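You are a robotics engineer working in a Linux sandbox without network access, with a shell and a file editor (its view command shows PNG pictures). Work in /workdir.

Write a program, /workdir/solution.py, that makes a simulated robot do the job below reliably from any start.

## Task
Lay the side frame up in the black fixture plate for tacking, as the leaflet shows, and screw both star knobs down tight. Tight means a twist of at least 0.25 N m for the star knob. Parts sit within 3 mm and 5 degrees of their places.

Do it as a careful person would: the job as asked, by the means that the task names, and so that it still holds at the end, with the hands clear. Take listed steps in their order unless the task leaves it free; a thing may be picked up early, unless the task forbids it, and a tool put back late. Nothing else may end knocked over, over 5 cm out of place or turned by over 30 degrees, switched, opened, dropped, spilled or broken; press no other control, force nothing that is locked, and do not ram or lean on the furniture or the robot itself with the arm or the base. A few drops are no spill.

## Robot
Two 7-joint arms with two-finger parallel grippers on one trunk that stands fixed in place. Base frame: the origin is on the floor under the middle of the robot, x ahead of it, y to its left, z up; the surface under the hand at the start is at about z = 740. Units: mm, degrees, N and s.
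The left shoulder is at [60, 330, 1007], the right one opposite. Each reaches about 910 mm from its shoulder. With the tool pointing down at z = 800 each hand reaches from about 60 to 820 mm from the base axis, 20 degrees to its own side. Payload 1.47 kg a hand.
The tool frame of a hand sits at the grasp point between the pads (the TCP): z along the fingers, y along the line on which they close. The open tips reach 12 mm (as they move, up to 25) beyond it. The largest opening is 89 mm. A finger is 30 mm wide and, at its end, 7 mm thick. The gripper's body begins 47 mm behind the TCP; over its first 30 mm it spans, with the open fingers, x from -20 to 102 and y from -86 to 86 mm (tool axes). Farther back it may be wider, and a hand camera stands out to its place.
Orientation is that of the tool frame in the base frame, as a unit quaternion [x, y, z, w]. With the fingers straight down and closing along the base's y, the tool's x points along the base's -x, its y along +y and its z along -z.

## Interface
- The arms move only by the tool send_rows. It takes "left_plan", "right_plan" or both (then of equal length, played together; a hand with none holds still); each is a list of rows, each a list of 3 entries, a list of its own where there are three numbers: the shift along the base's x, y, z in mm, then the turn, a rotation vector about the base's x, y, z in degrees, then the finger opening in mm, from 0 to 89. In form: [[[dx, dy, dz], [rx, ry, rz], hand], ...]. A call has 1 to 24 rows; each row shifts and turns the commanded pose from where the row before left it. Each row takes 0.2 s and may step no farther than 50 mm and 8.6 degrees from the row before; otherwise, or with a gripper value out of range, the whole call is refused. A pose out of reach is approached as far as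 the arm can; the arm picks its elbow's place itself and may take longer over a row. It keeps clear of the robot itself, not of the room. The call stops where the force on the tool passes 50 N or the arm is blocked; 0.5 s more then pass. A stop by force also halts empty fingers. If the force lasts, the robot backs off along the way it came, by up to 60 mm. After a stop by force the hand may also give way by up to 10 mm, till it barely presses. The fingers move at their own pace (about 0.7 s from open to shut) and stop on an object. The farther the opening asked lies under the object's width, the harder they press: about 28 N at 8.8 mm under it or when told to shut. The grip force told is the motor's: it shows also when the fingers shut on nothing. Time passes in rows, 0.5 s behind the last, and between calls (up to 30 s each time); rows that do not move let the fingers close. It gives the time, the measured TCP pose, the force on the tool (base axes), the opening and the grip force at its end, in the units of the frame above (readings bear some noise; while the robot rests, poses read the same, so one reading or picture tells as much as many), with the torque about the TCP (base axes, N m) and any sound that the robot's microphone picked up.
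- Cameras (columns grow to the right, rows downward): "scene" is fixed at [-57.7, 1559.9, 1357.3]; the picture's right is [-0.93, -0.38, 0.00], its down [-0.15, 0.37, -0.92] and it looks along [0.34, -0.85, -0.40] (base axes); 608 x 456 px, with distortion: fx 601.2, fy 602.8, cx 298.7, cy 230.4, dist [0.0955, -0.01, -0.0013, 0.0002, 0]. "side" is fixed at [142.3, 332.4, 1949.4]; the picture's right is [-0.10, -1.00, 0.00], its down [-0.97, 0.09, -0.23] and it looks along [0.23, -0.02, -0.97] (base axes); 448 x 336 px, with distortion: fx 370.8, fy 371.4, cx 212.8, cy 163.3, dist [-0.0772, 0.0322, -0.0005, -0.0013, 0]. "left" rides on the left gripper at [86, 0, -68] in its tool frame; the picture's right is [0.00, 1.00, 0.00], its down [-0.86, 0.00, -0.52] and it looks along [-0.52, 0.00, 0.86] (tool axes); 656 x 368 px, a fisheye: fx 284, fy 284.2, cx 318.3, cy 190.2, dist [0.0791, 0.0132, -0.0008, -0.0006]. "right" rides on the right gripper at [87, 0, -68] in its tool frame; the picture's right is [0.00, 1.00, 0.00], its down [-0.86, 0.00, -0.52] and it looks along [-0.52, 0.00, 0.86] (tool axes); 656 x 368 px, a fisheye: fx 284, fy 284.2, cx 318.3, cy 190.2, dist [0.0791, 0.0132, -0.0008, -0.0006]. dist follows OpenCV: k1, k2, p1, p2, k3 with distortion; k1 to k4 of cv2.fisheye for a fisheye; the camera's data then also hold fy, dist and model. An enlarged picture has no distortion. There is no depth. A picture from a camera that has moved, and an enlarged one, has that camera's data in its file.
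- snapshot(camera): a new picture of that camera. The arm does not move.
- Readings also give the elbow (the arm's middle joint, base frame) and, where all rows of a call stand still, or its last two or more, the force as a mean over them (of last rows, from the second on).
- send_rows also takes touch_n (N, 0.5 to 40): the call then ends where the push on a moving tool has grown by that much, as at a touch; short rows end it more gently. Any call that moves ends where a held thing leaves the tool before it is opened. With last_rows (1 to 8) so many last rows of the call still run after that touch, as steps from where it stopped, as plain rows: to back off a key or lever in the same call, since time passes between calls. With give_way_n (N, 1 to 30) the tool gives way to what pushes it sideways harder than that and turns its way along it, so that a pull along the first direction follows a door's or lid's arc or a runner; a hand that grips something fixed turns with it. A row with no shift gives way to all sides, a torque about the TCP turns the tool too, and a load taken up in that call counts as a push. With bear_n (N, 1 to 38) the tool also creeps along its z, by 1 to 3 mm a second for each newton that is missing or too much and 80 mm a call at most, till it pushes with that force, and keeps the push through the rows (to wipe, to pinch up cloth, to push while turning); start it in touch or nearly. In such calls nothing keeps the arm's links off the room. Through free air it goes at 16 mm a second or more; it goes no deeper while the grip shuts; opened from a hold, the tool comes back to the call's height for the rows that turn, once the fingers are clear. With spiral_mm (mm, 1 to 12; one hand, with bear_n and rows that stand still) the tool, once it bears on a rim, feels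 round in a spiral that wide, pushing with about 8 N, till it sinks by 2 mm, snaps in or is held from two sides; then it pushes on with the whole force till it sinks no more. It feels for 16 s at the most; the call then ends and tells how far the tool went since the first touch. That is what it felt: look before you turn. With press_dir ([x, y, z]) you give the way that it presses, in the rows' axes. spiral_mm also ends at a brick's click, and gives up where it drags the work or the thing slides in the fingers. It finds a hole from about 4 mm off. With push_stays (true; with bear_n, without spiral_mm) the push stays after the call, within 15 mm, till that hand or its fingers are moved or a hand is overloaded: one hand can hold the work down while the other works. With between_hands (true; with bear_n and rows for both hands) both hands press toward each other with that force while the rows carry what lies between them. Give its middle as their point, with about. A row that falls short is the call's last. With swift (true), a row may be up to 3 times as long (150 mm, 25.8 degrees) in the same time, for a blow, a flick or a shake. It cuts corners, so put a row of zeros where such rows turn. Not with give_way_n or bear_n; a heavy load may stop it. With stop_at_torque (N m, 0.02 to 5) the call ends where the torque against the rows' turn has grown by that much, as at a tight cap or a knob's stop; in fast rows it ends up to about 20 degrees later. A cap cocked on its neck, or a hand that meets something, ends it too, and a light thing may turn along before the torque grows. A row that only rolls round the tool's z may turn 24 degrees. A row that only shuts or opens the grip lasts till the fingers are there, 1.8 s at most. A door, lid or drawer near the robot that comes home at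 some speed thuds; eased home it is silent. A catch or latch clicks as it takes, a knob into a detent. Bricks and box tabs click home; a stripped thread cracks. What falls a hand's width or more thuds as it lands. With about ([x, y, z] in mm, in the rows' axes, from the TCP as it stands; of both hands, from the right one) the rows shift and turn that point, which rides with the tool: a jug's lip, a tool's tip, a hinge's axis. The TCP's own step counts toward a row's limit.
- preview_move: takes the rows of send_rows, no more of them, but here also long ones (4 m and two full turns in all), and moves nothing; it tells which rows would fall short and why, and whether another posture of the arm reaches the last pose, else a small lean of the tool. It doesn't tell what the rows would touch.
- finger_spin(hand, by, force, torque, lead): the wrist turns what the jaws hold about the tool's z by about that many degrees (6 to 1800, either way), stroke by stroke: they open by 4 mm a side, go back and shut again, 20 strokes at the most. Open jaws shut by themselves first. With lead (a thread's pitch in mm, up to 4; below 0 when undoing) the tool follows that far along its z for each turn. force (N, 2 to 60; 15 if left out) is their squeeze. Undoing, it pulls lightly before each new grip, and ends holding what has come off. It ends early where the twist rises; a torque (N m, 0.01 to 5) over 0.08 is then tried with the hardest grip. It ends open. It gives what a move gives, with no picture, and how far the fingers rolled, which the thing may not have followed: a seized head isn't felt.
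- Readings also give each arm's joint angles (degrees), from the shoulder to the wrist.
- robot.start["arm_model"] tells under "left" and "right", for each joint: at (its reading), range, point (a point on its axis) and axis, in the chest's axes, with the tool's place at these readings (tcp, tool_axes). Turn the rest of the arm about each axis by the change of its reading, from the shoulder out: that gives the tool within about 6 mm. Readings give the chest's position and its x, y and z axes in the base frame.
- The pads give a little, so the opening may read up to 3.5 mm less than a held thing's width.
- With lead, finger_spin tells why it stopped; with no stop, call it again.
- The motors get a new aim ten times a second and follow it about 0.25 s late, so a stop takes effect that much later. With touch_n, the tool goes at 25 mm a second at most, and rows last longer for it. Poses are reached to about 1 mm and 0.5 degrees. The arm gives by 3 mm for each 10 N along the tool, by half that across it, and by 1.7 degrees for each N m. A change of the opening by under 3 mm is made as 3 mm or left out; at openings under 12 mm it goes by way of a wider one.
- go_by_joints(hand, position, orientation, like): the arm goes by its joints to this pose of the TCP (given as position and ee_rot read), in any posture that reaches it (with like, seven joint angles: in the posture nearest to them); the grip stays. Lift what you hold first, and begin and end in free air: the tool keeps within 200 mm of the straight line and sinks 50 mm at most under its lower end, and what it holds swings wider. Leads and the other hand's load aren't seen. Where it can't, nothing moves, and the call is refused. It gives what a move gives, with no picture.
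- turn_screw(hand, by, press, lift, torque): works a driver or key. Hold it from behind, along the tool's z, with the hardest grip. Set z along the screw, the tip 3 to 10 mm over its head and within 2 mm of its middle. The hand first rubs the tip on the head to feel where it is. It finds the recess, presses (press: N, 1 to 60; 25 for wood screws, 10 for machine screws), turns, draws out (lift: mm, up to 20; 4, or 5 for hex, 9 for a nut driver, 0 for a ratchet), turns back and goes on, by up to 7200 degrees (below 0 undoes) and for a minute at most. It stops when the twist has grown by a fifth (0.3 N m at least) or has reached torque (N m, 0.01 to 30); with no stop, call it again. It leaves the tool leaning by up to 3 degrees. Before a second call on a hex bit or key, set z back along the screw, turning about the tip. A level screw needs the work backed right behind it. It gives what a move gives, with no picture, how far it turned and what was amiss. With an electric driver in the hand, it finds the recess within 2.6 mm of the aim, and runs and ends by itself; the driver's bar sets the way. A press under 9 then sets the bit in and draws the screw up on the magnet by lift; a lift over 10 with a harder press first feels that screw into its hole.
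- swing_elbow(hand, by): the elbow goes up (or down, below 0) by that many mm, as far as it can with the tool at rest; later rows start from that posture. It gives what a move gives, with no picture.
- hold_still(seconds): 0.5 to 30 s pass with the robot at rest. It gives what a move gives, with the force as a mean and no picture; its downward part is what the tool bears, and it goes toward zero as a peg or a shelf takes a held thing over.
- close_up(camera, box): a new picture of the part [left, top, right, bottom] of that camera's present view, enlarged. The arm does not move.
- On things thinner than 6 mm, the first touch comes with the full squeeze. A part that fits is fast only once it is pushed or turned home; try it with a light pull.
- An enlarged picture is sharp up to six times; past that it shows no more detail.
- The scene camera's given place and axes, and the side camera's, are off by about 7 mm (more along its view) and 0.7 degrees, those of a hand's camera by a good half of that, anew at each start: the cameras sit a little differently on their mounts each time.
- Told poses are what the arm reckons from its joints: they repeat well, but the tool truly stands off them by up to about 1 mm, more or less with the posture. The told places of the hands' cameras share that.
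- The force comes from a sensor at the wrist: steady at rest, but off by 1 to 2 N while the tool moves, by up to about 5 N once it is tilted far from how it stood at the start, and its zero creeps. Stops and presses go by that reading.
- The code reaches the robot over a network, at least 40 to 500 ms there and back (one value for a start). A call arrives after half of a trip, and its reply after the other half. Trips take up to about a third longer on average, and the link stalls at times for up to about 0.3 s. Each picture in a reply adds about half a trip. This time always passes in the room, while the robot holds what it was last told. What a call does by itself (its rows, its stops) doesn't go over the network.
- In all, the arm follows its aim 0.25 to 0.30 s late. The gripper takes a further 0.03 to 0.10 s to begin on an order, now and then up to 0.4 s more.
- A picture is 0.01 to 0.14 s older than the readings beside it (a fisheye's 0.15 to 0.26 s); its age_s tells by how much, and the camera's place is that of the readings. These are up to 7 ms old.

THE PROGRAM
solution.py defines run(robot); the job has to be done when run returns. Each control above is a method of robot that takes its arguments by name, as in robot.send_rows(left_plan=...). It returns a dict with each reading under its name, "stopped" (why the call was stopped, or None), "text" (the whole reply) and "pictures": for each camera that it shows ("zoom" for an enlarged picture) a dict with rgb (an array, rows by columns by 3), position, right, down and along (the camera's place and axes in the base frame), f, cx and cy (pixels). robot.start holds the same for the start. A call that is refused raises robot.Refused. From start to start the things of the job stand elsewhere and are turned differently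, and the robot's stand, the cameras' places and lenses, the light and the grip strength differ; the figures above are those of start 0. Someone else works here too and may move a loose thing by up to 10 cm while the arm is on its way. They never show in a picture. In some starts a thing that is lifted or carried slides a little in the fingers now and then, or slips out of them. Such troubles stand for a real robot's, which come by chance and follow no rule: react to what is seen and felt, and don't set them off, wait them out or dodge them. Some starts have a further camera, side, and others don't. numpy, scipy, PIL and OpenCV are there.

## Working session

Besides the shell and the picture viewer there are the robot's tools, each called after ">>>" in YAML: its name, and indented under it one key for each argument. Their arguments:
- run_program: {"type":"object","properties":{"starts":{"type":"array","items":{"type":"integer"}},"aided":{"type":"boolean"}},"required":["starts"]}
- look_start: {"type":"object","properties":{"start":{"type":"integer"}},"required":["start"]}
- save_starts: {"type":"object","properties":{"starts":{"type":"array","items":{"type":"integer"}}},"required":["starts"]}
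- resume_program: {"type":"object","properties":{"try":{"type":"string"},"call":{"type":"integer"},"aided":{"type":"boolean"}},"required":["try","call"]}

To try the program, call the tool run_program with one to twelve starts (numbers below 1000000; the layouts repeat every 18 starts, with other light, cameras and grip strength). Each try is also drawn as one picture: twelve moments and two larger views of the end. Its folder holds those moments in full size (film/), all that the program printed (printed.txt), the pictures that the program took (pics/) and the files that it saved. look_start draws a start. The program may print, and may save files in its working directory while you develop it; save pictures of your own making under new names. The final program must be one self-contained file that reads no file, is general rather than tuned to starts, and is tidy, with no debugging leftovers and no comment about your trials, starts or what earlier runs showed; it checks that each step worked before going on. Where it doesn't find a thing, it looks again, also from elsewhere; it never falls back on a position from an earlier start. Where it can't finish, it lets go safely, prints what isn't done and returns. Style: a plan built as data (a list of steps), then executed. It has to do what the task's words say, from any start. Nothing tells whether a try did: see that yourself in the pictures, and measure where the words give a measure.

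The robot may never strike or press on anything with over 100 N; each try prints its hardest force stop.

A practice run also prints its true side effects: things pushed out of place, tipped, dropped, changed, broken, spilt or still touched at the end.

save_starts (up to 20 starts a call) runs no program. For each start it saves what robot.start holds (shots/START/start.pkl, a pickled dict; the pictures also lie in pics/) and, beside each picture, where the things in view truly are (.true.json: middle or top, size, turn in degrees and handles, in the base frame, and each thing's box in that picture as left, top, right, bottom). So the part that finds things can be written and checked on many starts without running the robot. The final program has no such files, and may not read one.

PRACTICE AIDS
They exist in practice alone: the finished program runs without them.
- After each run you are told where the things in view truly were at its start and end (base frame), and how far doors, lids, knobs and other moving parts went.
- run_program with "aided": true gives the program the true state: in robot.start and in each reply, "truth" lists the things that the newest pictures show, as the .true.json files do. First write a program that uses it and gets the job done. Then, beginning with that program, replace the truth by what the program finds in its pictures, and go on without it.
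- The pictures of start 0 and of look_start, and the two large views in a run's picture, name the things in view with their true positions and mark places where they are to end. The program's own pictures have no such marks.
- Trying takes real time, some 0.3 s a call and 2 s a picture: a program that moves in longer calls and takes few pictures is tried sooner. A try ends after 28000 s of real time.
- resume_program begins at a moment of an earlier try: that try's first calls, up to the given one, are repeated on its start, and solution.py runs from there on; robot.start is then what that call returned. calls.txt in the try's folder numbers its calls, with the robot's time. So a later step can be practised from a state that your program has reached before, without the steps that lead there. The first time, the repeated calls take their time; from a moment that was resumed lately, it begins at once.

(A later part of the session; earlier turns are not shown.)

```bash
cd /workdir && cat src/i_job.py
```

```text
# ---------------------------------------------------------------- the job

# Where the cameras look, in the plate's frame: x, y, yaw from the arm's bearing, tilt.
CALIBRATION = {
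    "left": [(60, 130, 310, 0), (-60, 130, 220, 10), (0, 0, 180, 31), (-60, -130, 140, 10), (60, -130, 50, 0)],
    "right": [(50, -140, 310, 0), (-60, 0, 200, 25), (-60, -140, 140, 10), (0, -60, 50, 0)]}
# Points of the bench to look at, in the plate's frame; the right hand takes their mirror images.
SURVEY = [(-170, 150), (-120, 480), (140, 430)]
SECOND_SURVEY = [(120, 100), (-200, 0), (-200, 320), (0, 300), (-150, 620), (100, 620), (280, 330)]
# The sides from which a missing part is looked for: yaw from the arm's bearing, tilt.
FROM_AFAR = [(290, 20), (180, 31), (70, 20)]
FROM_NEAR = [(60, 0), (180, 31), (180, 0), (300, 0)]
# Where parts are set down: least and most distance from the shoulder, least distance from the bench's edges.
# The first zone is for tipped parts, which call for a tilted hand.
ZONES = [(340, 540, 80), (290, 640, 50), (270, 715, 20)]
# Where a pin is tried round its hole, one spot after the other; if it were rubbed about, it would swing in the fingers.
PROBES = [(0, 0), (2.4, 0), (-2.4, 0), (1.2, 2), (-1.2, -2), (1.2, -2), (-1.2, 2), (4.8, 0), (-4.8, 0)]
PATIENCE = 5000  # seconds, after which no further search is begun


class Scout:
    """Finds things with the hand cameras, and keeps the list of them."""

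    def __init__(self, robot):
        self.left, self.right = self.hands = [Hand(robot, "left"), Hand(robot, "right")]
        self.working = self.right
        self.bench = Bench(self.hands)
        self.plates = {}  # the plate's pose as each hand reckons it

    def use(self, hand):
        """Only one hand at a time is over the middle of the bench."""
        if self.working is not hand:
            self.working.park(self.bench.relief())
            self.working = hand
        return hand

    def look_down(self, hand, point, away, twist=180, tilt=31):
        yaw = hand.chain.polar(np.array(point))[0] + twist
        return self.use(hand).look_at(point, away, self.bench.relief(), yaw, tilt)

    def find_plate(self):
        """Looks for the plate till a view shows all three seats, so that one pose plainly stands out."""
        for x, y in ((500, 230), (550, 50), (500, 430), (400, 150)):
            views = [self.look_down(self.left, [x, y, BENCH], 460, 270)]
            peaks = candidates(views, PLATE, Chart([x - 300, y - 350], [x + 300, y + 350], 3))
            if peaks and peaks[0][0] > 1.2 * max([0.4] + [score for score, _ in peaks[1:]]):
                return fit(views, PLATE.edges, peaks[0][1], [14, 14, 0, 0, 0, 3]), views
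        raise Trouble("the fixture plate was not found")

    def find_leaflet(self, views, behind):
        """It stands behind the plate; its foot tells on which line, and the green beside it where on that line."""
        def green(pose):
            points = apply(pose @ SHEET, list(product(range(10, 80, 10), range(-210, 211, 5), [0])))
            return sum(look_up(view, view.clear * view.mask("green"), points).sum() for view in views)

        chart, sides = Chart(behind[:2] - [55, 550], behind[:2] + [230, 550], 3), list(FROM_AFAR)
        while not (peaks := candidates(views, LEAFLET, chart)):
            if not sides:
                raise Trouble("the leaflet was not found")
            views = views + [self.look_down(self.left, behind, 450, *sides.pop())]
        feet = [fit(views, LEAFLET.edges, pose, [10, 25, 0, 0, 0, 3]) for _, pose in peaks[:4]]
        foot = max(feet, key=lambda pose: support(views, LEAFLET.edges, pose)[0])
        return min((foot @ frame(y=y) for y in range(-200, 201, 4)), key=green)

    def survey(self):
        """Finds the plate, calibrates both hand cameras on it and lists all that stands on the bench."""
        for hand in self.hands:
            hand.straighten(self.bench.relief())
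        pose, first = self.find_plate()
        plate, leaflet, seen = Thing(PLATE, pose), Thing(LEAFLET, frame(170) @ pose), []
        self.bench.fixed += [plate, leaflet]  # till the leaflet is seen, the hands keep out from behind the plate
        for hand, views in ((self.left, first), (self.right, [])):
            views += [self.look_down(hand, apply(plate.pose, [x, y, 25]), 250, twist, tilt)
                      for x, y, twist, tilt in CALIBRATION[hand.side]]
            self.plates[hand], hand.mount = calibrate(views, plate.pose)
            if support(views, PLATE.edges, self.plates[hand])[0] < 0.5:
                raise Trouble(f"the {hand.side} camera's pictures of the plate do not agree")
            plate.pose = self.plates[self.left]
            seen += views + [self.look_down(hand, apply(plate.pose, [x, y * hand.chain.sense, 0]), 450)
                             for x, y in SURVEY]
        self.bench.map_outline(seen, plate.pose)
        leaflet.pose = self.find_leaflet(seen, leaflet.pose[:3, 3])
        self.bench.fixed += self.bench.find(seen, RACK, 1)
        self.take_stock(seen)
        self.search(fallen=False)

    def loose(self, part):
        return [thing for thing in self.bench.loose if thing.shape is part.shape]

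    def missing(self):
        """How many parts of each kind are not accounted for."""
        shapes = [thing.shape for thing in self.bench.fixed + self.bench.loose]
        counts = {part.shape: count - shapes.count(part.shape) for part, count in STOCK.items()}
        return {shape: count for shape, count in counts.items() if count}

    def strays(self):
        return [thing for thing in self.bench.loose if thing.tipped]

    def take_stock(self, views):
        """Lists the missing parts that these views show standing on the bench."""
        for shape, count in self.missing().items():
            self.bench.loose += self.bench.find(views, shape, count)

    def nearest_hand(self, point):
        return min(self.hands, key=lambda hand: abs(hand.chain.polar(point)[1] - 450) - 150 * (hand is self.working))

    def look_round(self, hand, point, away, sides):
        """Views of the point from several sides; the list of the things that stand there is brought up to date."""
        views = []
        for twist, tilt in sides:
            with suppress(Trouble):
                views.append(self.look_down(hand, point, away, twist, tilt))
        if len(views) < 2:
            raise Trouble(f"the {hand.side} hand cannot look round there")
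        self.bench.strike_off(views)
        self.take_stock(views)
        return views

    def identify(self, shape, spot):
        """Looks closely at something strange, and lists it if it is a thing of this shape."""
        views = self.look_round(self.nearest_hand(spot), spot, 230 + shape.radius, FROM_NEAR)
        thing = shape in self.missing() and self.bench.find_fallen(views, shape, spot)
        if thing:
            self.bench.loose.append(thing)

    def search(self, fallen=True):
        """Looks for the missing parts where they were last, and then all over the bench.

        It breaks off at a part that has fallen, since that may lie on the others.
        """
        bench, visited, strays = self.bench, [], self.strays()
        stops = [(self.nearest_hand(lead), np.r_[lead[:2], BENCH]) for lead in bench.leads[::-1]]
        stops += [(hand, apply(self.plates[self.left], [x, y * hand.chain.sense, 0]))
                  for hand in sorted(self.hands, key=lambda hand: hand is not self.working)
                  for x, y in SECOND_SURVEY + SURVEY]
        for hand, point in stops:
            if not self.missing() or self.strays() != strays or self.working.time > PATIENCE:
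                break
            with suppress(Trouble):
                views = self.look_round(hand, point, 370, FROM_AFAR)
                for shape in 2 * list(self.missing()) if fallen else ():
                    if shape in self.missing() and self.strays() == strays:
                        spot = bench.strange_spot(views, shape, point, [at for seen, at in visited if seen is shape])
                        if spot is not None:
                            visited.append((shape, spot))
                            self.identify(shape, spot)
        if not self.missing() or self.strays() == strays:
            bench.leads.clear()

    def refit(self, view, thing, shift, weight=1.0):
        """Corrects the thing's pose by this view; it has this weight where it agrees with the last one."""
        pose = confirm(view, thing, shift)
        if pose is None:
            self.bench.forget(thing)
            self.bench.refuted.append(thing)
            raise Lost(f"the {thing.shape.name} is no longer where it was", thing.pose)
        thing.pose = between(thing.pose, pose, weight) if apart(thing.pose, pose) < 3.5 else pose

    def inspect(self, move):
        """Looks at a thing and its neighbours from above before reaching for it."""
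        thing, shape = move.thing, move.thing.shape
        view = self.use(move.hand).look_at(apply(thing.pose, [0, 0, shape.level]), 200 + 0.55 * shape.radius,
                                           self.bench.relief(), heading(thing.pose @ move.reach))
        self.refit(view, thing, 5)
        if self.bench.strike_off([view]):
            raise Trouble(f"something near the {shape.name} has been moved")

    def sight(self, hand, shape, seat):
        """The pose of the part that lies on or about this seat, or None."""
        for (turn, tilt), spread in zip(((0, 20), (90, 5), (-90, 5)), (4, 8, 12)):
            view = hand.look_at(apply(seat, [0, 0, shape.level]), 190 + 0.55 * shape.radius, self.bench.relief(),
                                heading(hand.pose) + turn, tilt)
            pose = fit([view], shape.edges, seat, leeway(shape, spread))
            if support([view], shape.edges, pose)[0] > 0.42:
                return pose
        return None


class Planner(Scout):
    """Chooses what to take next, with which hand and how."""

    def move_to(self, thing, seats_for, step=None):
        relief = self.bench.relief(without=[thing])
        moves = [best_move(hand, thing, seats_for(hand), relief, step) for hand in self.hands]
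        return cheapest(move and replace(move, cost=move.cost + 8 * (move.hand is self.right)) for move in moves)

    def direct_move(self, step, thing):
        if thing.tipped or thing.shape is not step.part.shape:
            return None
        return self.move_to(thing, lambda hand: alike(thing.shape, self.plates[hand] @ step.place), step)

    def built(self, steps):
        return [Thing(step.part.shape, self.plates[self.left] @ step.place) for step in steps]

    def free_seats(self, hand, thing):
        """Free places on the bench where this hand can take the thing with ease, the nearest first."""
        part, relief = HANDLING[thing.shape], self.bench.relief(adding=self.built(PLAN))
        points, grip = cloud(part.shape.solids) + [0, 0, 16], part.grips[0][1]
        spots = [frame(x, y, BENCH) for x, y in product(range(200, 860, 25), range(-500, 950, 25))]
        spots = sorted((spot for spot in spots if relief.lift(apply(spot, [[0, 0, 16]])) < 0),
                       key=lambda spot: apart(spot, thing.pose))
        for near, far, margin in ZONES[not thing.tipped:]:
            seats = (spot @ frame(yaw=yaw) for spot in spots if near < hand.chain.polar(spot[:3, 3])[1] < far
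                     for yaw in range(0, 360, 15 if part is RAILS else 30))
            seats = list(islice((
                seat for seat in seats if relief.lift(apply(seat, points)) < 0
                and all(within(self.bench.outline, corner) > margin for corner in apply(seat, part.shape.corners))
                and finger_room(part, seat @ grip, relief)[0] == 0 and can_work_at(hand, seat @ grip, relief)), 200))
            if len(seats) > 10:
                break
        return seats

    def aside_move(self, thing):
        """Sets a thing down where the left hand takes it with ease; a tipped one is first turned upright."""
        seats = lru_cache(lambda hand: self.free_seats(hand, thing))
        move = self.move_to(thing, lambda hand: seats(hand if thing.tipped else self.left))
        return cost_of(move) > DRAG and self.drag_move(thing) or move and replace(move, cost=move.cost + DETOUR)

    def drag_move(self, thing):
        """Slides a thing that the fingers cannot get round to where they can; a standing pin would topple.

        A tipped thing is slid even if no place is better, since it may come to rest in another way.
        """
        def rated(move):
            ease = self.ease(replace(thing, pose=move.seat), [thing])
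            return replace(move, cost=move.cost + (min(ease, DRAG) if thing.tipped else ease))

        if thing.shape is PIN and lean(thing.pose) < 30:
            return None
        moves = (move for hand in self.hands for move in drags(hand, thing, self.bench.relief(without=[thing])))
        move = cheapest(map(rated, islice(moves, 30)))
        return move if cost_of(move) < np.inf else None

    def ease(self, thing, without=(), adding=()):
        """The cost of taking the thing, if the bench were so changed."""
        relief = self.bench.relief([thing, *without], adding)
        return min(cost_of(next(picks(hand, thing, relief), None)) for hand in self.hands)

    def hemmed_in_later(self, step):
        """A part that is easy to take now, but will not be once the frame stands beside it."""
        plate = apply(self.plates[self.left], PLATE.solids[0][:4])[:, :2]
        for thing in self.bench.loose:
            earlier = list(takewhile(lambda other: other.part.shape is not thing.shape, PLAN))
            near = max(within(plate, corner) for corner in apply(thing.pose, thing.shape.corners)) > -45
            if near and step in earlier and not thing.tipped:
                gone = [other for other in self.bench.loose if other.shape in {done.part.shape for done in earlier}]
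                later = self.ease(thing, gone, self.built(earlier))
                if later > AWKWARD and self.ease(thing) < min(later - DETOUR, 2 * AWKWARD):
                    return thing
        return None

    def clearing_moves(self, thing):
        """Moves that set aside a neighbour of the thing, each with the cost of taking the thing afterwards."""
        for other in self.bench.loose:
            if 0 < apart(other.pose, thing.pose) < other.shape.radius + thing.shape.radius + 40:
                after = self.ease(thing, [other])
                move = after < self.ease(thing) - DETOUR and self.aside_move(other)
                if move:
                    yield replace(move, cost=move.cost + after)

    def choose(self, step, things):
        """The move that takes one of the things to the step's place, or else prepares that."""
        move = cheapest(self.direct_move(step, thing) for thing in things)
        if cost_of(move) > AWKWARD:
            movable = [thing for thing in things if not thing.set_aside or not move and self.ease(thing) > AWKWARD]
            move = cheapest([move] + [self.aside_move(thing) for thing in movable])
        if cost_of(move) > AWKWARD + DETOUR:
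            move = cheapest([move] + [other for thing in things for other in self.clearing_moves(thing)])
        return move

    def next_move(self, step):
        """Strays come first, then what the frame would hem in, then the step's own part."""
        move = self.choose(step, self.strays())
        hemmed_in = not move and self.hemmed_in_later(step)
        return move or hemmed_in and self.aside_move(hemmed_in) or self.choose(step, self.loose(step.part))


class Job(Planner):
    """Carries the steps out."""

    def __init__(self, robot):
        super().__init__(robot)
        self.placed = {}   # for each step the thing in its place, and the hand that put it there
        self.home = set()  # the steps whose part was felt to be down, or tight

    def pick(self, move):
        hand, thing, relief = self.use(move.hand), move.thing, self.bench.relief()
        hand.snags.append(thing.pose @ move.reach)
        near = backed_off(thing.pose @ move.reach)
        rise = max(30, relief.lift(apply(near, hand_cloud(Hand.WIDE, move.opening))))
        hand.travel(raised(near, rise), relief)
        if not thing.tipped:
            self.refit(hand.look(), thing, 4, 0.5)
        goal = thing.pose @ move.reach
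        hand.move(raised(backed_off(goal), rise))
        hand.set_fingers(move.opening)
        hand.feel([backed_off(goal), goal], 8)
        if hand.pose[2, 3] > goal[2, 3] + 3:
            if thing.tipped:
                self.bench.forget(thing)
            raise Lost(f"the fingers met something on their way to the {thing.shape.name}", goal)
        hand.settle(goal)
        self.bench.forget(thing)
        tare = hand.moment
        hand.grasp(move.part, goal, move.grip)
        if move.part is RAILS and move.step:
            hand.weigh(tare)

    def drag(self, move):
        """Slides the thing under the fingertips; where it has ended is then looked up anew."""
        hand, start, relief = self.use(move.hand), move.thing.pose @ move.reach, self.bench.relief()
        hand.travel(raised(start, max(30, relief.lift(apply(start, hand_cloud(Hand.WIDE, move.opening))))), relief)
        hand.set_fingers(move.opening)
        hand.feel([raised(start, -15)], 3)
        self.bench.lose(move.thing)
        goal = move.seat @ inverse(move.thing.pose) @ hand.pose
        hand.send(hand.line(hand.pose, goal, 6), bear_n=6, press_dir=[0, 0, -1])
        hand.rise(self.bench.relief(adding=[move.thing, replace(move.thing, pose=move.seat)]))

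    def put(self, hand, seat):
        """Brings the held part over its seat and feels it home."""
        part, height = hand.part, hand.part.entry
        hand.travel(hand.holding_at(raised(seat, height + part.slack + 22)), self.bench.relief())
        for shift in PROBES if part is PINS else 4 * PROBES[:1]:
            over = hand.holding_at(raised(seat @ frame(*shift), height + 10))
            hand.feel([over], 6)
            hand.settle(over)
            if hand.lower(seat) or part is KNOBS:
                return
            height = hand.height_over(seat)
            if part is TUBES:  # one end has caught on a rail
                seat = seat @ frame(-1.5 * np.sign(hand.bearing_side() @ seat[:3, 0]))
            elif part is not PINS:
                hand.feel_round()
                if hand.lower(seat):
                    return
            hand.move(raised(hand.pose, 12), 10)
        hand.wary += min(part.shape.radius, 60)  # it may have swung in the fingers
        raise Trouble(f"the {part.shape.name} did not go home")

    def lay(self, hand, seat, release):
        """Sets the held part down on the bench."""
        shape = hand.part.shape
        hand.travel(hand.holding_at(raised(seat, hand.part.slack + 35)), self.bench.relief())
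        hand.feel([hand.holding_at(raised(seat, -10))], 5, 3)
        if lean(seat) < 1:
            self.bench.loose.append(Thing(shape, seat, set_aside=True))
        else:
            self.bench.leads.append(seat[:3, 3])
        hand.release(release)
        hand.done()
        hand.feel(way_out(hand.pose), 10)
        hand.rise(self.bench.relief(adding=[Thing(shape, seat)]))

    def seat_of(self, step, hand):
        """Where the step's part is to end, as this hand reckons it."""
        return self.plates[hand] @ raised(step.place, -step.travel)

    def book(self, step, hand):
        """Lists the step's part as being in its place."""
        self.bench.fixed.append(Thing(step.part.shape, self.seat_of(step, hand)))
        self.placed[step] = self.bench.fixed[-1], hand

    def let_go(self, move):
        """Leaves the held part in its place; a knob is first screwed down."""
        hand, step = move.hand, move.step
        self.book(step, hand)
        if step.travel:
            hand.screw_down((self.seat_of(step, hand) @ move.grip)[2, 3], step.travel)
        self.home.add(step)
        hand.release(move.release)
        hand.done()
        hand.rise(self.bench.relief())

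    def deliver(self, move):
        """Takes the thing and brings it to its seat."""
        hand = move.hand
        self.pick(move)
        hand.rise(self.bench.relief())
        if not move.step:
            self.lay(hand, move.seat, move.release)
            return
        try:
            self.put(hand, move.seat)
        except Trouble:
            if apart(hand.pose, move.seat @ move.grip) < 12:  # this part or a lost one may have dropped into the place
                self.book(move.step, hand)
            raise
        self.let_go(move)

    def fetch(self, step):
        """Makes one move towards having the step's part in its place."""
        if self.bench.leads or not self.loose(step.part):
            self.search()
        move = self.next_move(step)
        if move and not move.thing.tipped:
            self.inspect(move)
            move = self.choose(step, [move.thing]) if move.step else self.aside_move(move.thing)
        if not move:
            for thing in self.strays():
                self.bench.lose(thing)
            raise Trouble(f"no {step.part.shape.name} can be taken")
        if move.part:
            self.deliver(move)
        else:
            self.drag(move)

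    def check(self, step):
        """Tells whether the part sits in its place; if it lies askew or was not felt home, it is set right."""
        thing, hand = self.placed[step]
        if step.travel and step in self.home:  # the twist has told already
            return True
        shape, seat, move = thing.shape, self.seat_of(step, hand), None
        seen = self.sight(self.use(hand), shape, seat)
        if seen is not None:
            turned = abs(heading(inverse(seat) @ seen)) if shape.period > 60 else 0
            if step in self.home and apart(seen, seat) < 2.6 and turned < 3.5:
                return True
            thing.pose = raised(seen, step.travel / 2)
            moves = picks(hand, thing, self.bench.relief(without=[thing]), centred=bool(step.travel))
            move = len(hand.snags) < 5 and next(moves, None)
        self.home.discard(step)
        if not move:
            self.bench.forget(self.placed.pop(step)[0])
            raise Lost(f"the {shape.name} is not in its place", seat)
        self.pick(move)
        if not step.travel:
            seats = alike(shape, seat if shape.period else seen)
            seat = min(seats, key=lambda pose: distance(pose, hand.pose @ hand.held))
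            hand.feel([hand.holding_at(seat)], 10, 1)
            hand.lower(seat)
        self.let_go(replace(move, step=step, release=move.opening))
        return False

    def set_down(self, hand):
        """Lays what the hand holds on a free place of the bench."""
        part, grip, relief = hand.part, inverse(hand.held), self.bench.relief()
        _, _, rest = min(part.grips, key=lambda known: distance(known[1], grip))
        hand.rise(relief)
        for place in self.free_seats(hand, Thing(part.shape, hand.pose @ hand.held)):
            crowding, release = finger_room(part, raised(place @ rest @ grip, 6), relief)
            if crowding < DETOUR and can_work_at(hand, place @ rest @ grip, relief):
                self.lay(hand, place @ rest, release)
                return
        raise Trouble(f"there is no place to set the {part.shape.name} down")

    def free_hand(self):
        hand = self.working
        if hand.part:
            self.set_down(hand)
        elif hand.opening < hand.gap - 3:
            hand.release(min(hand.gap + 11, Hand.WIDE))
        hand.rise(self.bench.relief())

    def carry_out(self, step):
        for _ in range(14):
            try:
                self.free_hand()
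                if step not in self.placed:
                    self.fetch(step)
                if step in self.placed and self.check(step):
                    return
            except Trouble as trouble:
                print(f"{step}: {trouble}")
                if isinstance(trouble, Lost):
                    self.bench.leads.append(trouble.where)
        raise Trouble(f"too many tries at the {step}")

    def stand_clear(self):
        with suppress(Trouble):
            self.free_hand()
        with suppress(Trouble):
            self.working.park(self.bench.relief())


def run(robot):
    job, steps = Job(robot), PLAN + LOOK_OVER
    try:
        job.survey()
        while steps:
            job.carry_out(steps[0])
            steps = steps[1:]
    except Trouble as trouble:
        print(f"Stopped: {trouble}. Not done:", ", ".join(map(str, dict.fromkeys(steps))))
    job.stand_clear()
```

```bash
cd /workdir && cat src/e_hand.py src/g_bench.py
```

```text
# ---------------------------------------------------------------- hands

def cloud(solids):
    """Points on the bounding boxes of the solids."""
    points = []
    for solid in solids:
        low, high = solid.min(axis=0), solid.max(axis=0)
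        counts = np.clip(np.ceil((high - low) / 5), 1, 10).astype(int)
        shares = np.indices(counts + 1).reshape(3, -1).T / counts
        points.append(low + (high - low) * shares[(shares % 1 == 0).any(axis=1)])
    return np.vstack(points)


@lru_cache(maxsize=None)
def hand_cloud(*openings):
    return np.unique(np.vstack([cloud(gripper(opening)) for opening in openings]), axis=0)


class Relief:
    """The heights of the things on the bench, widened by several margins."""
    chart = Chart([-100, -900], [1200, 1200])
    margins = np.array([0, 1.5, 3, 6, 9, 21])

    def __init__(self, things, outline):
        self.outline, heights = outline, np.full(self.chart.size, BENCH, np.float32)
        for solid in sorted((solid for thing in things for solid in thing.solids), key=lambda solid: solid[:, 2].max()):
            self.chart.paint(heights, solid, solid[:, 2].max())
        sizes = (2 * self.margins / self.chart.step + 1).astype(int)
        self.layers = np.dstack([cv2.dilate(heights, cv2.getStructuringElement(cv2.MORPH_ELLIPSE, (size, size)))
                                 for size in sizes])
        self.cores = cv2.erode(heights, np.ones((5, 5), np.uint8))

    def cells(self, points):
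        cells = np.clip(np.round(self.chart.cells(points)).astype(int), 0, np.subtract(self.chart.size, 1))
        return cells[..., 0], cells[..., 1]

    def height(self, points):
        """The height of what is surely under each point."""
        return self.cores[self.cells(points)]

    def depths(self, points):
        return (self.layers[self.cells(points)] - points[:, 2:]).max(axis=0)

    def room(self, points):
        """The widest margin that the points keep to all sides; below 0 if they touch something."""
        return max(self.margins[self.depths(points) < -0.8], default=-1)

    def lift(self, points):
        """How far the points have to rise to pass everything safely."""
        return self.depths(points)[-1] + 15


class Hand:
    """One arm with its gripper and camera."""
    WIDE = 89.0

    def __init__(self, robot, side):
        self.robot, self.side = robot, side
        self.chain = Chain(robot.start, side)
        self.mount = np.zeros(6)
        self.opening = self.WIDE
        self.part = self.held = None
        self.snags = []    # the poses at which it has tried to take a part in vain
        self.wary = 0.0    # how much higher it travels, after it has met something unknown
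        self.note(robot.start)

    def note(self, reply):
        self.pose = frame(*reply[self.side + "_position"])
        self.pose[:3, :3] = Rotation.from_quat(reply[self.side + "_ee_rot"]).as_matrix()
        self.joints = np.array(reply[self.side + "_joint angles"])
        self.gap, self.force = reply[self.side + "_opening"], np.linalg.norm(reply[self.side + "_wrist_force"])
        self.moment, self.time = np.array(reply[self.side + "_moment"]), reply["t"]
        stopped = reply.get("stopped") or ""
        if self.part and ("left the tool" in stopped or self.gap < self.opening + 1.2):
            name, self.part = self.part.shape.name, None
            raise Lost(f"the {name} slipped out of the fingers", self.pose)
        return stopped

    # ---- moving

    def send(self, poses, **options):
        """One call with a row for each pose; tells why it stopped, if it did."""
        rows = [[(b[:3, 3] - a[:3, 3]).tolist(), turn_of(b @ inverse(a)).tolist(), float(self.opening)]
                for a, b in zip([self.pose] + poses, poses)]
        try:
            return self.note(self.robot.send_rows(**{self.side + "_plan": rows}, **options))
        except self.robot.Refused as refusal:
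            raise Trouble(f"a move of the {self.side} hand was refused: {refusal}") from refusal

    def follow(self, poses, **options):
        """Moves through the poses, taking them up again where a call fell short; tells why it stopped."""
        hitches = 0
        while poses:
            stopped = self.send(poses[:24], **options)
            if stopped:
                return stopped
            misses = [distance(self.pose, pose) for pose in poses[:24]]
            if misses[-1] < 5:
                poses = poses[24:]
            elif self.force > 7:
                return "it bears on something"
            elif hitches < 2:
                hitches, nearest = hitches + 1, int(np.argmin(misses))
                poses = self.line(self.pose, poses[nearest]) + poses[nearest + 1:]
            else:
                raise Trouble(f"the {self.side} hand does not reach")
        return ""

    @staticmethod
    def line(start, goal, step=49.0):
        """Evenly spaced poses from start to goal."""
        shift, turn = goal[:3, 3] - start[:3, 3], turn_of(goal @ inverse(start))
        count = int(max(np.linalg.norm(shift) / step, np.linalg.norm(turn) / 8.3)) + 1
        return [between(start, goal, share) for share in np.linspace(0, 1, count + 1)[1:]]

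    def drive(self, poses):
        """Follows the poses through free air and comes to rest at the last."""
        legs = zip([self.pose] + poses, poses + poses[-1:])
        stopped = self.follow([pose for start, goal in legs for pose in self.line(start, goal)])
        if stopped:
            self.wary += 15
            raise Trouble(f"the {self.side} hand did not get through: {stopped}")

    def move(self, goal, step=30.0):
        self.drive(self.line(self.pose, goal, step))

    def feel(self, goals, force, step=4.0):
        """Moves gently through the goals, till it touches something; tells whether it did."""
        legs = zip([self.pose] + goals, goals)
        return self.follow([pose for start, goal in legs for pose in self.line(start, goal, step)], touch_n=force)

    def settle(self, goal):
        """Creeps sideways till it is in line with the goal; by halves, since small steps overshoot."""
        for _ in range(3):
            if apart(self.pose, goal) < 0.45:
                break
            self.send([between(self.pose, raised(goal, self.pose[2, 3] - goal[2, 3]), 0.5)])

    def twist(self, angle, shift, step, **options):
        """Turns about the upright through the TCP; tells whether it was stopped."""
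        x, y, z = self.pose[:3, 3]
        shares = np.linspace(0, 1, int(np.ceil(abs(angle) / step)) + 1)[1:]
        return bool(self.follow([frame(x, y, z + t * shift, t * angle) @ frame(-x, -y, -z) @ self.pose
                                 for t in shares], **options))

    def body(self):
        """Points on the hand and on what it holds, as far out as that may slide, in the tool's frame."""
        points = hand_cloud(round(self.gap))
        if self.part:
            points = np.vstack([points, apply(raised(self.held, self.part.slack), cloud(self.part.shape.solids))])
        return points

    def rise(self, relief):
        """Goes straight up till it is clear of everything."""
        lift = min(relief.lift(apply(self.pose, self.body())) + self.wary, self.chain.headroom(self.pose))
        if lift > 0:
            self.move(raised(self.pose, lift), 15)

    def route(self, goal, relief, pull):
        """A way round the shoulder with its cost, or None.

        An empty hand stays high. A part is carried low, slowly and away from the bench's edges.
        """
        poses, body = self.chain.arc(self.pose, goal, self.joints[6], pull, 30 if self.part else 46), self.body()
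        needs = np.array([relief.lift(apply(pose, body)) for pose in poses])
        rooms = np.array([self.chain.headroom(pose) for pose in poses])
        heights = np.array([pose[2, 3] for pose in poses])
        if np.any((np.maximum(needs, 0) > rooms)[1:]) or needs.max() > 280:
            return None
        needs += self.wary
        if self.part:
            floors, count = heights + needs, np.arange(len(poses))
            floors[[0, -1]] = np.maximum(floors, heights)[[0, -1]]
            floors = np.max(floors - 25 * np.maximum(np.abs(count - count[:, None]) - 1, 0), axis=1)
            risk = 3 * np.mean([max(0, 80 - within(relief.outline, pose[:3, 3])) for pose in poses])
        else:
            floors, risk = np.maximum(heights, np.max((heights + needs)[needs > 0], initial=BENCH)), 0
        lifts = np.minimum(floors - heights, np.maximum(rooms, 0))
        return floors.mean() + risk + abs(pull) / 4, [raised(pose, lift) for pose, lift in zip(poses, lifts)]

    def travel(self, goal, relief):
        """Goes up as far as the way needs, round the shoulder, and down to the goal."""
        routes = [self.route(goal, relief, pull) for pull in (0, 60, -60, 130, -130, 200)]
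        if not any(routes):
            raise Trouble(f"the {self.side} hand has no free way")
        _, poses = min(filter(None, routes), key=lambda route: route[0])
        up = self.line(self.pose, poses[0], 30) + poses[:1] if poses[0][2, 3] > self.pose[2, 3] + 1 else []
        down = poses[-1:] + self.line(poses[-1], goal, 30) if poses[-1][2, 3] > goal[2, 3] + 1 else []
        self.drive(up + poses[1:] + down)

    def straighten(self, relief):
        """Brings a drifting elbow back up, where the hand has room for it."""
        joints = self.chain.solve(self.pose)
        if joints is None or abs(self.joints[2]) < 15:
            return
        sweep = [self.chain.forward(self.joints + t * (joints - self.joints))[0] for t in (0.25, 0.5, 0.75)]
        if all(relief.lift(apply(pose, self.body())) < 0 for pose in sweep):
            orientation = Rotation.from_matrix(self.pose[:3, :3]).as_quat()
            with suppress(self.robot.Refused):
                self.note(self.robot.go_by_joints(hand=self.side, position=self.pose[:3, 3].tolist(),
                                                  orientation=orientation.tolist(), like=joints.tolist()))
            self.send([self.pose])

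    def park(self, relief):
        side = self.chain.sense
        self.travel(pointing_down(300, 640 * side, 1070, 130 * side), relief)

    # ---- looking

    def viewpoints(self, point, away, yaw, tilt, relief):
        """Poses from which the camera looks at the point, those nearest to this yaw first."""
        bearing, radius = self.chain.polar(point)
        for shift, turn in product((0, 50, 100, 160), sorted(range(-180, 180, 20), key=abs)):
            aim = self.chain.around(bearing, radius + shift * np.sign(500 - radius))
            pose = pointing_down(*aim, point[2], yaw + turn, tilt)
            pose = pose @ frame(pitch=-31) @ frame(z=-away) @ frame(pitch=31) @ inverse(EYE)
            if (self.chain.headroom(pose) > 60 and self.chain.solve(pose) is not None
                    and relief.lift(apply(pose, hand_cloud(self.WIDE))) < 0):
                yield pose

    def look_at(self, point, away, relief, yaw, tilt=31.0):
        for goal in islice(self.viewpoints(np.array(point), away, yaw, tilt, relief), 0, 9, 3):
            with suppress(Trouble):
                self.travel(goal, relief)
                self.straighten(relief)
                return self.look()
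        raise Trouble(f"the {self.side} hand cannot look there")

    def look(self):
        if not self.part and self.opening != self.WIDE:
            self.set_fingers(self.WIDE)
        picture = self.robot.close_up(camera=self.side, box=[144, 0, 512, 368])["pictures"]["zoom"]
        return View(picture, self.pose, self.gap, self.mount)

    # ---- holding

    def set_fingers(self, opening):
        self.opening = opening
        self.send([self.pose])

    def shut_on(self, part):
        self.set_fingers(max(0, part.width - 12))
        if not part.width - 4.5 < self.gap < part.width + 4.5:
            raise Lost(f"the fingers did not shut on the {part.shape.name}", self.pose)

    def grasp(self, part, goal, grip):
        """Shuts the fingers on the part; they centre it between them."""
        self.shut_on(part)
        x, _, z = apply(inverse(self.pose), goal[:3, 3])
        self.part, self.held = part, frame(x, 0, z) @ inverse(grip)

    def weigh(self, tare):
        """Lifts the held part a little, and puts it back if it hangs far to one side."""
        start, part = self.pose, self.part
        self.move(raised(start, 10), 10)
        if abs((self.moment - tare) @ start[:3, 1]) > 0.15:
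            self.feel([start], 6)
            self.release(part.width + 11)
            raise Lost(f"the {part.shape.name} was not gripped at its middle", start)

    def release(self, opening):
        self.part = None
        self.set_fingers(opening)

    def holding_at(self, pose):
        """The tool's pose that brings the held part to this pose."""
        return pose @ inverse(self.held)

    def height_over(self, seat):
        return (self.pose @ self.held)[2, 3] - seat[2, 3]

    def is_caught(self):
        """Tells by a light push to the side whether the held part stands in a hole."""
        start = raised(self.pose, 3)
        self.move(start)
        touched = self.feel([start @ frame(y=11)], 4, 1)
        self.feel([start], 10, 1)
        return bool(touched)

    def lower(self, seat):
        """Lowers the held part till it bears; tells whether it has gone onto its pin or into its hole.

        A part with slack may have slid so far in the fingers that its height does not tell.
        """
        part = self.part
        self.feel([raised(self.pose, -self.height_over(seat) - 5)], part.push, 2)
        entered = self.height_over(seat) < 0.7 * part.entry or part.slack > 0 and self.is_caught()
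        if entered and self.height_over(seat) > 2:
            self.feel([raised(self.pose, -self.height_over(seat) - 4)], 14, 2)
        return entered

    def feel_round(self):
        """Lets a part that bears on a rim find its hole or its pin."""
        self.send([self.pose] * 4, bear_n=10, spiral_mm=4, press_dir=[0, 0, -1])

    def bearing_side(self):
        """Presses lightly, and tells in which level direction the held part bears."""
        free = self.moment
        self.send([raised(self.pose, -3)] * 3)
        return np.cross(UP, self.moment - free)

    def is_fast(self):
        """Tells by a light pull whether the held part is fast."""
        start = self.pose
        self.feel([raised(start, 10)], 4, 1.5)
        return self.pose[2, 3] < start[2, 3] + 1.5

    def is_tight(self, tare):
        """Turns the held knob on a little, since a stop draws it back, and reads the twist at rest."""
        self.twist(-12, 0, 3, stop_at_torque=1.5)
        return self.moment[2] - tare[2] > TIGHT

    def done(self):
        """Forgets the troubles that it had with the last part."""
        self.snags, self.wary = [], 0.0

    def screw_down(self, floor, travel):
        """Turns the held knob clockwise, stroke by stroke, till it is tight; the TCP ends about at the floor."""
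        knob, tare, turned = self.part, self.moment, 0.0
        top = raised(self.pose, min(0, floor + travel - self.pose[2, 3]))
        for _ in range(25):
            start, room = self.pose, min(240, 160 + self.chain.sense * self.joints[6])
            sweep = knob.shape.period * (room // knob.shape.period)
            height = top[2, 3] - THREAD_PITCH * (turned + sweep) / 360
            sink = np.clip(start[2, 3] - max(height, floor), 0, 2)
            stiff = self.twist(-sweep, -sink, 20 if height > floor + 2 else 10, stop_at_torque=TIGHT + 0.05)
            turned += (heading(start) - heading(self.pose) + 20) % 360 - 20
            if self.part and not self.is_fast():
                raise Trouble(f"the {knob.shape.name} has not caught its thread")
            if stiff and self.is_tight(tare):
                return
            self.release(knob.width + 14)
            room = 160 - self.chain.sense * self.joints[6]
            sink = max(0, self.pose[2, 3] - max(height, floor) - 1)
            self.twist(knob.shape.period * (room // knob.shape.period), -sink, 22)
            self.settle(frame(*top[:2, 3], self.pose[2, 3], heading(self.pose)) @ DOWN)
            self.shut_on(knob)
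        raise Trouble(f"the {knob.shape.name} does not tighten")


# ---------------------------------------------------------------- the bench

class Bench:
    """What is known to stand where."""

    def __init__(self, hands):
        self.fixed = [Thing(COLUMN, frame(*hand.chain.shoulder[:2], BENCH)) for hand in hands]
        self.loose = []
        self.leads = []    # points near which a missing part was last known to be
        self.refuted = []  # things that a closer look did not bear out
        self.outline = None

    def relief(self, without=(), adding=()):
        return Relief([thing for thing in (*self.fixed, *self.loose, *adding) if thing not in without], self.outline)

    def map_outline(self, views, plate):
        """The bench's top is the green that reaches up to the plate."""
        chart = Chart([100, -800], [1100, 1100], 4)
        green = ndimage.binary_opening(chart.picture(views, "green", BENCH) > 0.6, iterations=3)
        labels, _ = ndimage.label(chart.paint(green.astype(np.uint8), apply(plate, 1.4 * PLATE.corners), 1))
        top = np.argwhere(green & (labels == np.argmax(np.bincount(labels[green]))))
        self.outline = cv2.convexHull((chart.low + chart.step * top).astype(np.float32))[:, 0]

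    def forget(self, thing):
        self.fixed, self.loose = ([other for other in things if other is not thing]
                                  for things in (self.fixed, self.loose))

    def lose(self, thing):
        """Forgets a thing, so that it is looked for anew from where it was."""
        self.forget(thing)
        self.leads.append(apply(thing.pose, thing.shape.middle))

    def strike_off(self, views):
        """Forgets the loose things that ought to be in plain view, but are not there; tells whether it did."""
        count = len(self.loose)
        for thing in self.loose:
            plain = [view for view in views if unit(view.pose[:3, 3] - thing.pose[:3, 3])[2] > 0.8
                     and support([view], thing.shape.edges, thing.pose)[1] > 0.55 and not thing.tipped]
            if plain and all(confirm(view, thing, 5) is None for view in plain):
                self.lose(thing)
        return len(self.loose) < count

    def thing_at(self, views, shape, pose):
        """The thing that the views show at this pose; if it was refuted there before, it cannot lie flat."""
        if shape.holes and not shows_holes(views, shape, pose):
            pose = shape.rolled(pose, (90, -90))
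        flat = frame(*pose[:2, 3], BENCH, heading(pose))
        is_flat = np.linalg.norm(apply(pose, shape.corners) - apply(flat, shape.corners), axis=1).max() < 4
        is_refuted = any(thing.shape is shape and apart(thing.pose, flat) < 5 for thing in self.refuted)
        return Thing(shape, flat) if is_flat and not is_refuted else Thing(shape, pose, tipped=True)

    def find(self, views, shape, count):
        """Up to count things of this shape, not yet known, that stand freely on the bench."""
        chart = Chart(self.outline.min(axis=0) - 60, self.outline.max(axis=0) + 60, 2)
        taken = [solid for thing in self.fixed + self.loose for solid in thing.solids]
        peaks = [pose for _, pose in candidates(views, shape, chart, taken) if within(self.outline, pose[:3, 3]) > -15]
        results = [examine(views, shape, pose) for pose in peaks[:count + 6]]
        found = []
        for sureness, pose in sorted(results, key=lambda result: -result[0]):
            if sureness > 0.55 and len(found) < count:
                if np.mean(self.relief(adding=found).height(apply(pose, shape.outline[:, 0])) > BENCH + 2) < 0.1:
                    found.append(self.thing_at(views, shape, pose))
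        return found

    def masks(self, views, shape):
        return [strangeness(view, self.fixed + self.loose, self.outline, shape.tints[0]) for view in views]

    def strange_spot(self, views, shape, centre, but):
        """Where the views most plainly show something unknown of the shape's colour, or None."""
        points, strange = strange_points(views, self.masks(views, shape), self.relief(), centre, 300)
        strange -= np.linalg.norm(points[:, :2] - centre[:2], axis=1) / 1500
        for spot in but:
            strange[np.linalg.norm(points[:, :2] - spot[:2], axis=1) < 45] = 0
        return points[np.argmax(strange)] if strange.max() > 0.45 else None

    def find_fallen(self, views, shape, spot):
        """The thing of this shape that lies about the spot in any pose, or None."""
        masks, relief = self.masks(views, shape), self.relief()
        results = [fit_any_pose(views, masks, shape, relief, spot) for _ in range(2)]
        pose, sureness = max(results, key=lambda result: result[1])
        leaflet = Relief([thing for thing in self.fixed if thing.shape is LEAFLET], self.outline)
        is_printed = leaflet.height(apply(pose, shape.middle)) > BENCH
        return None if sureness < 0.35 or is_printed else self.thing_at(views, shape, pose)
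```

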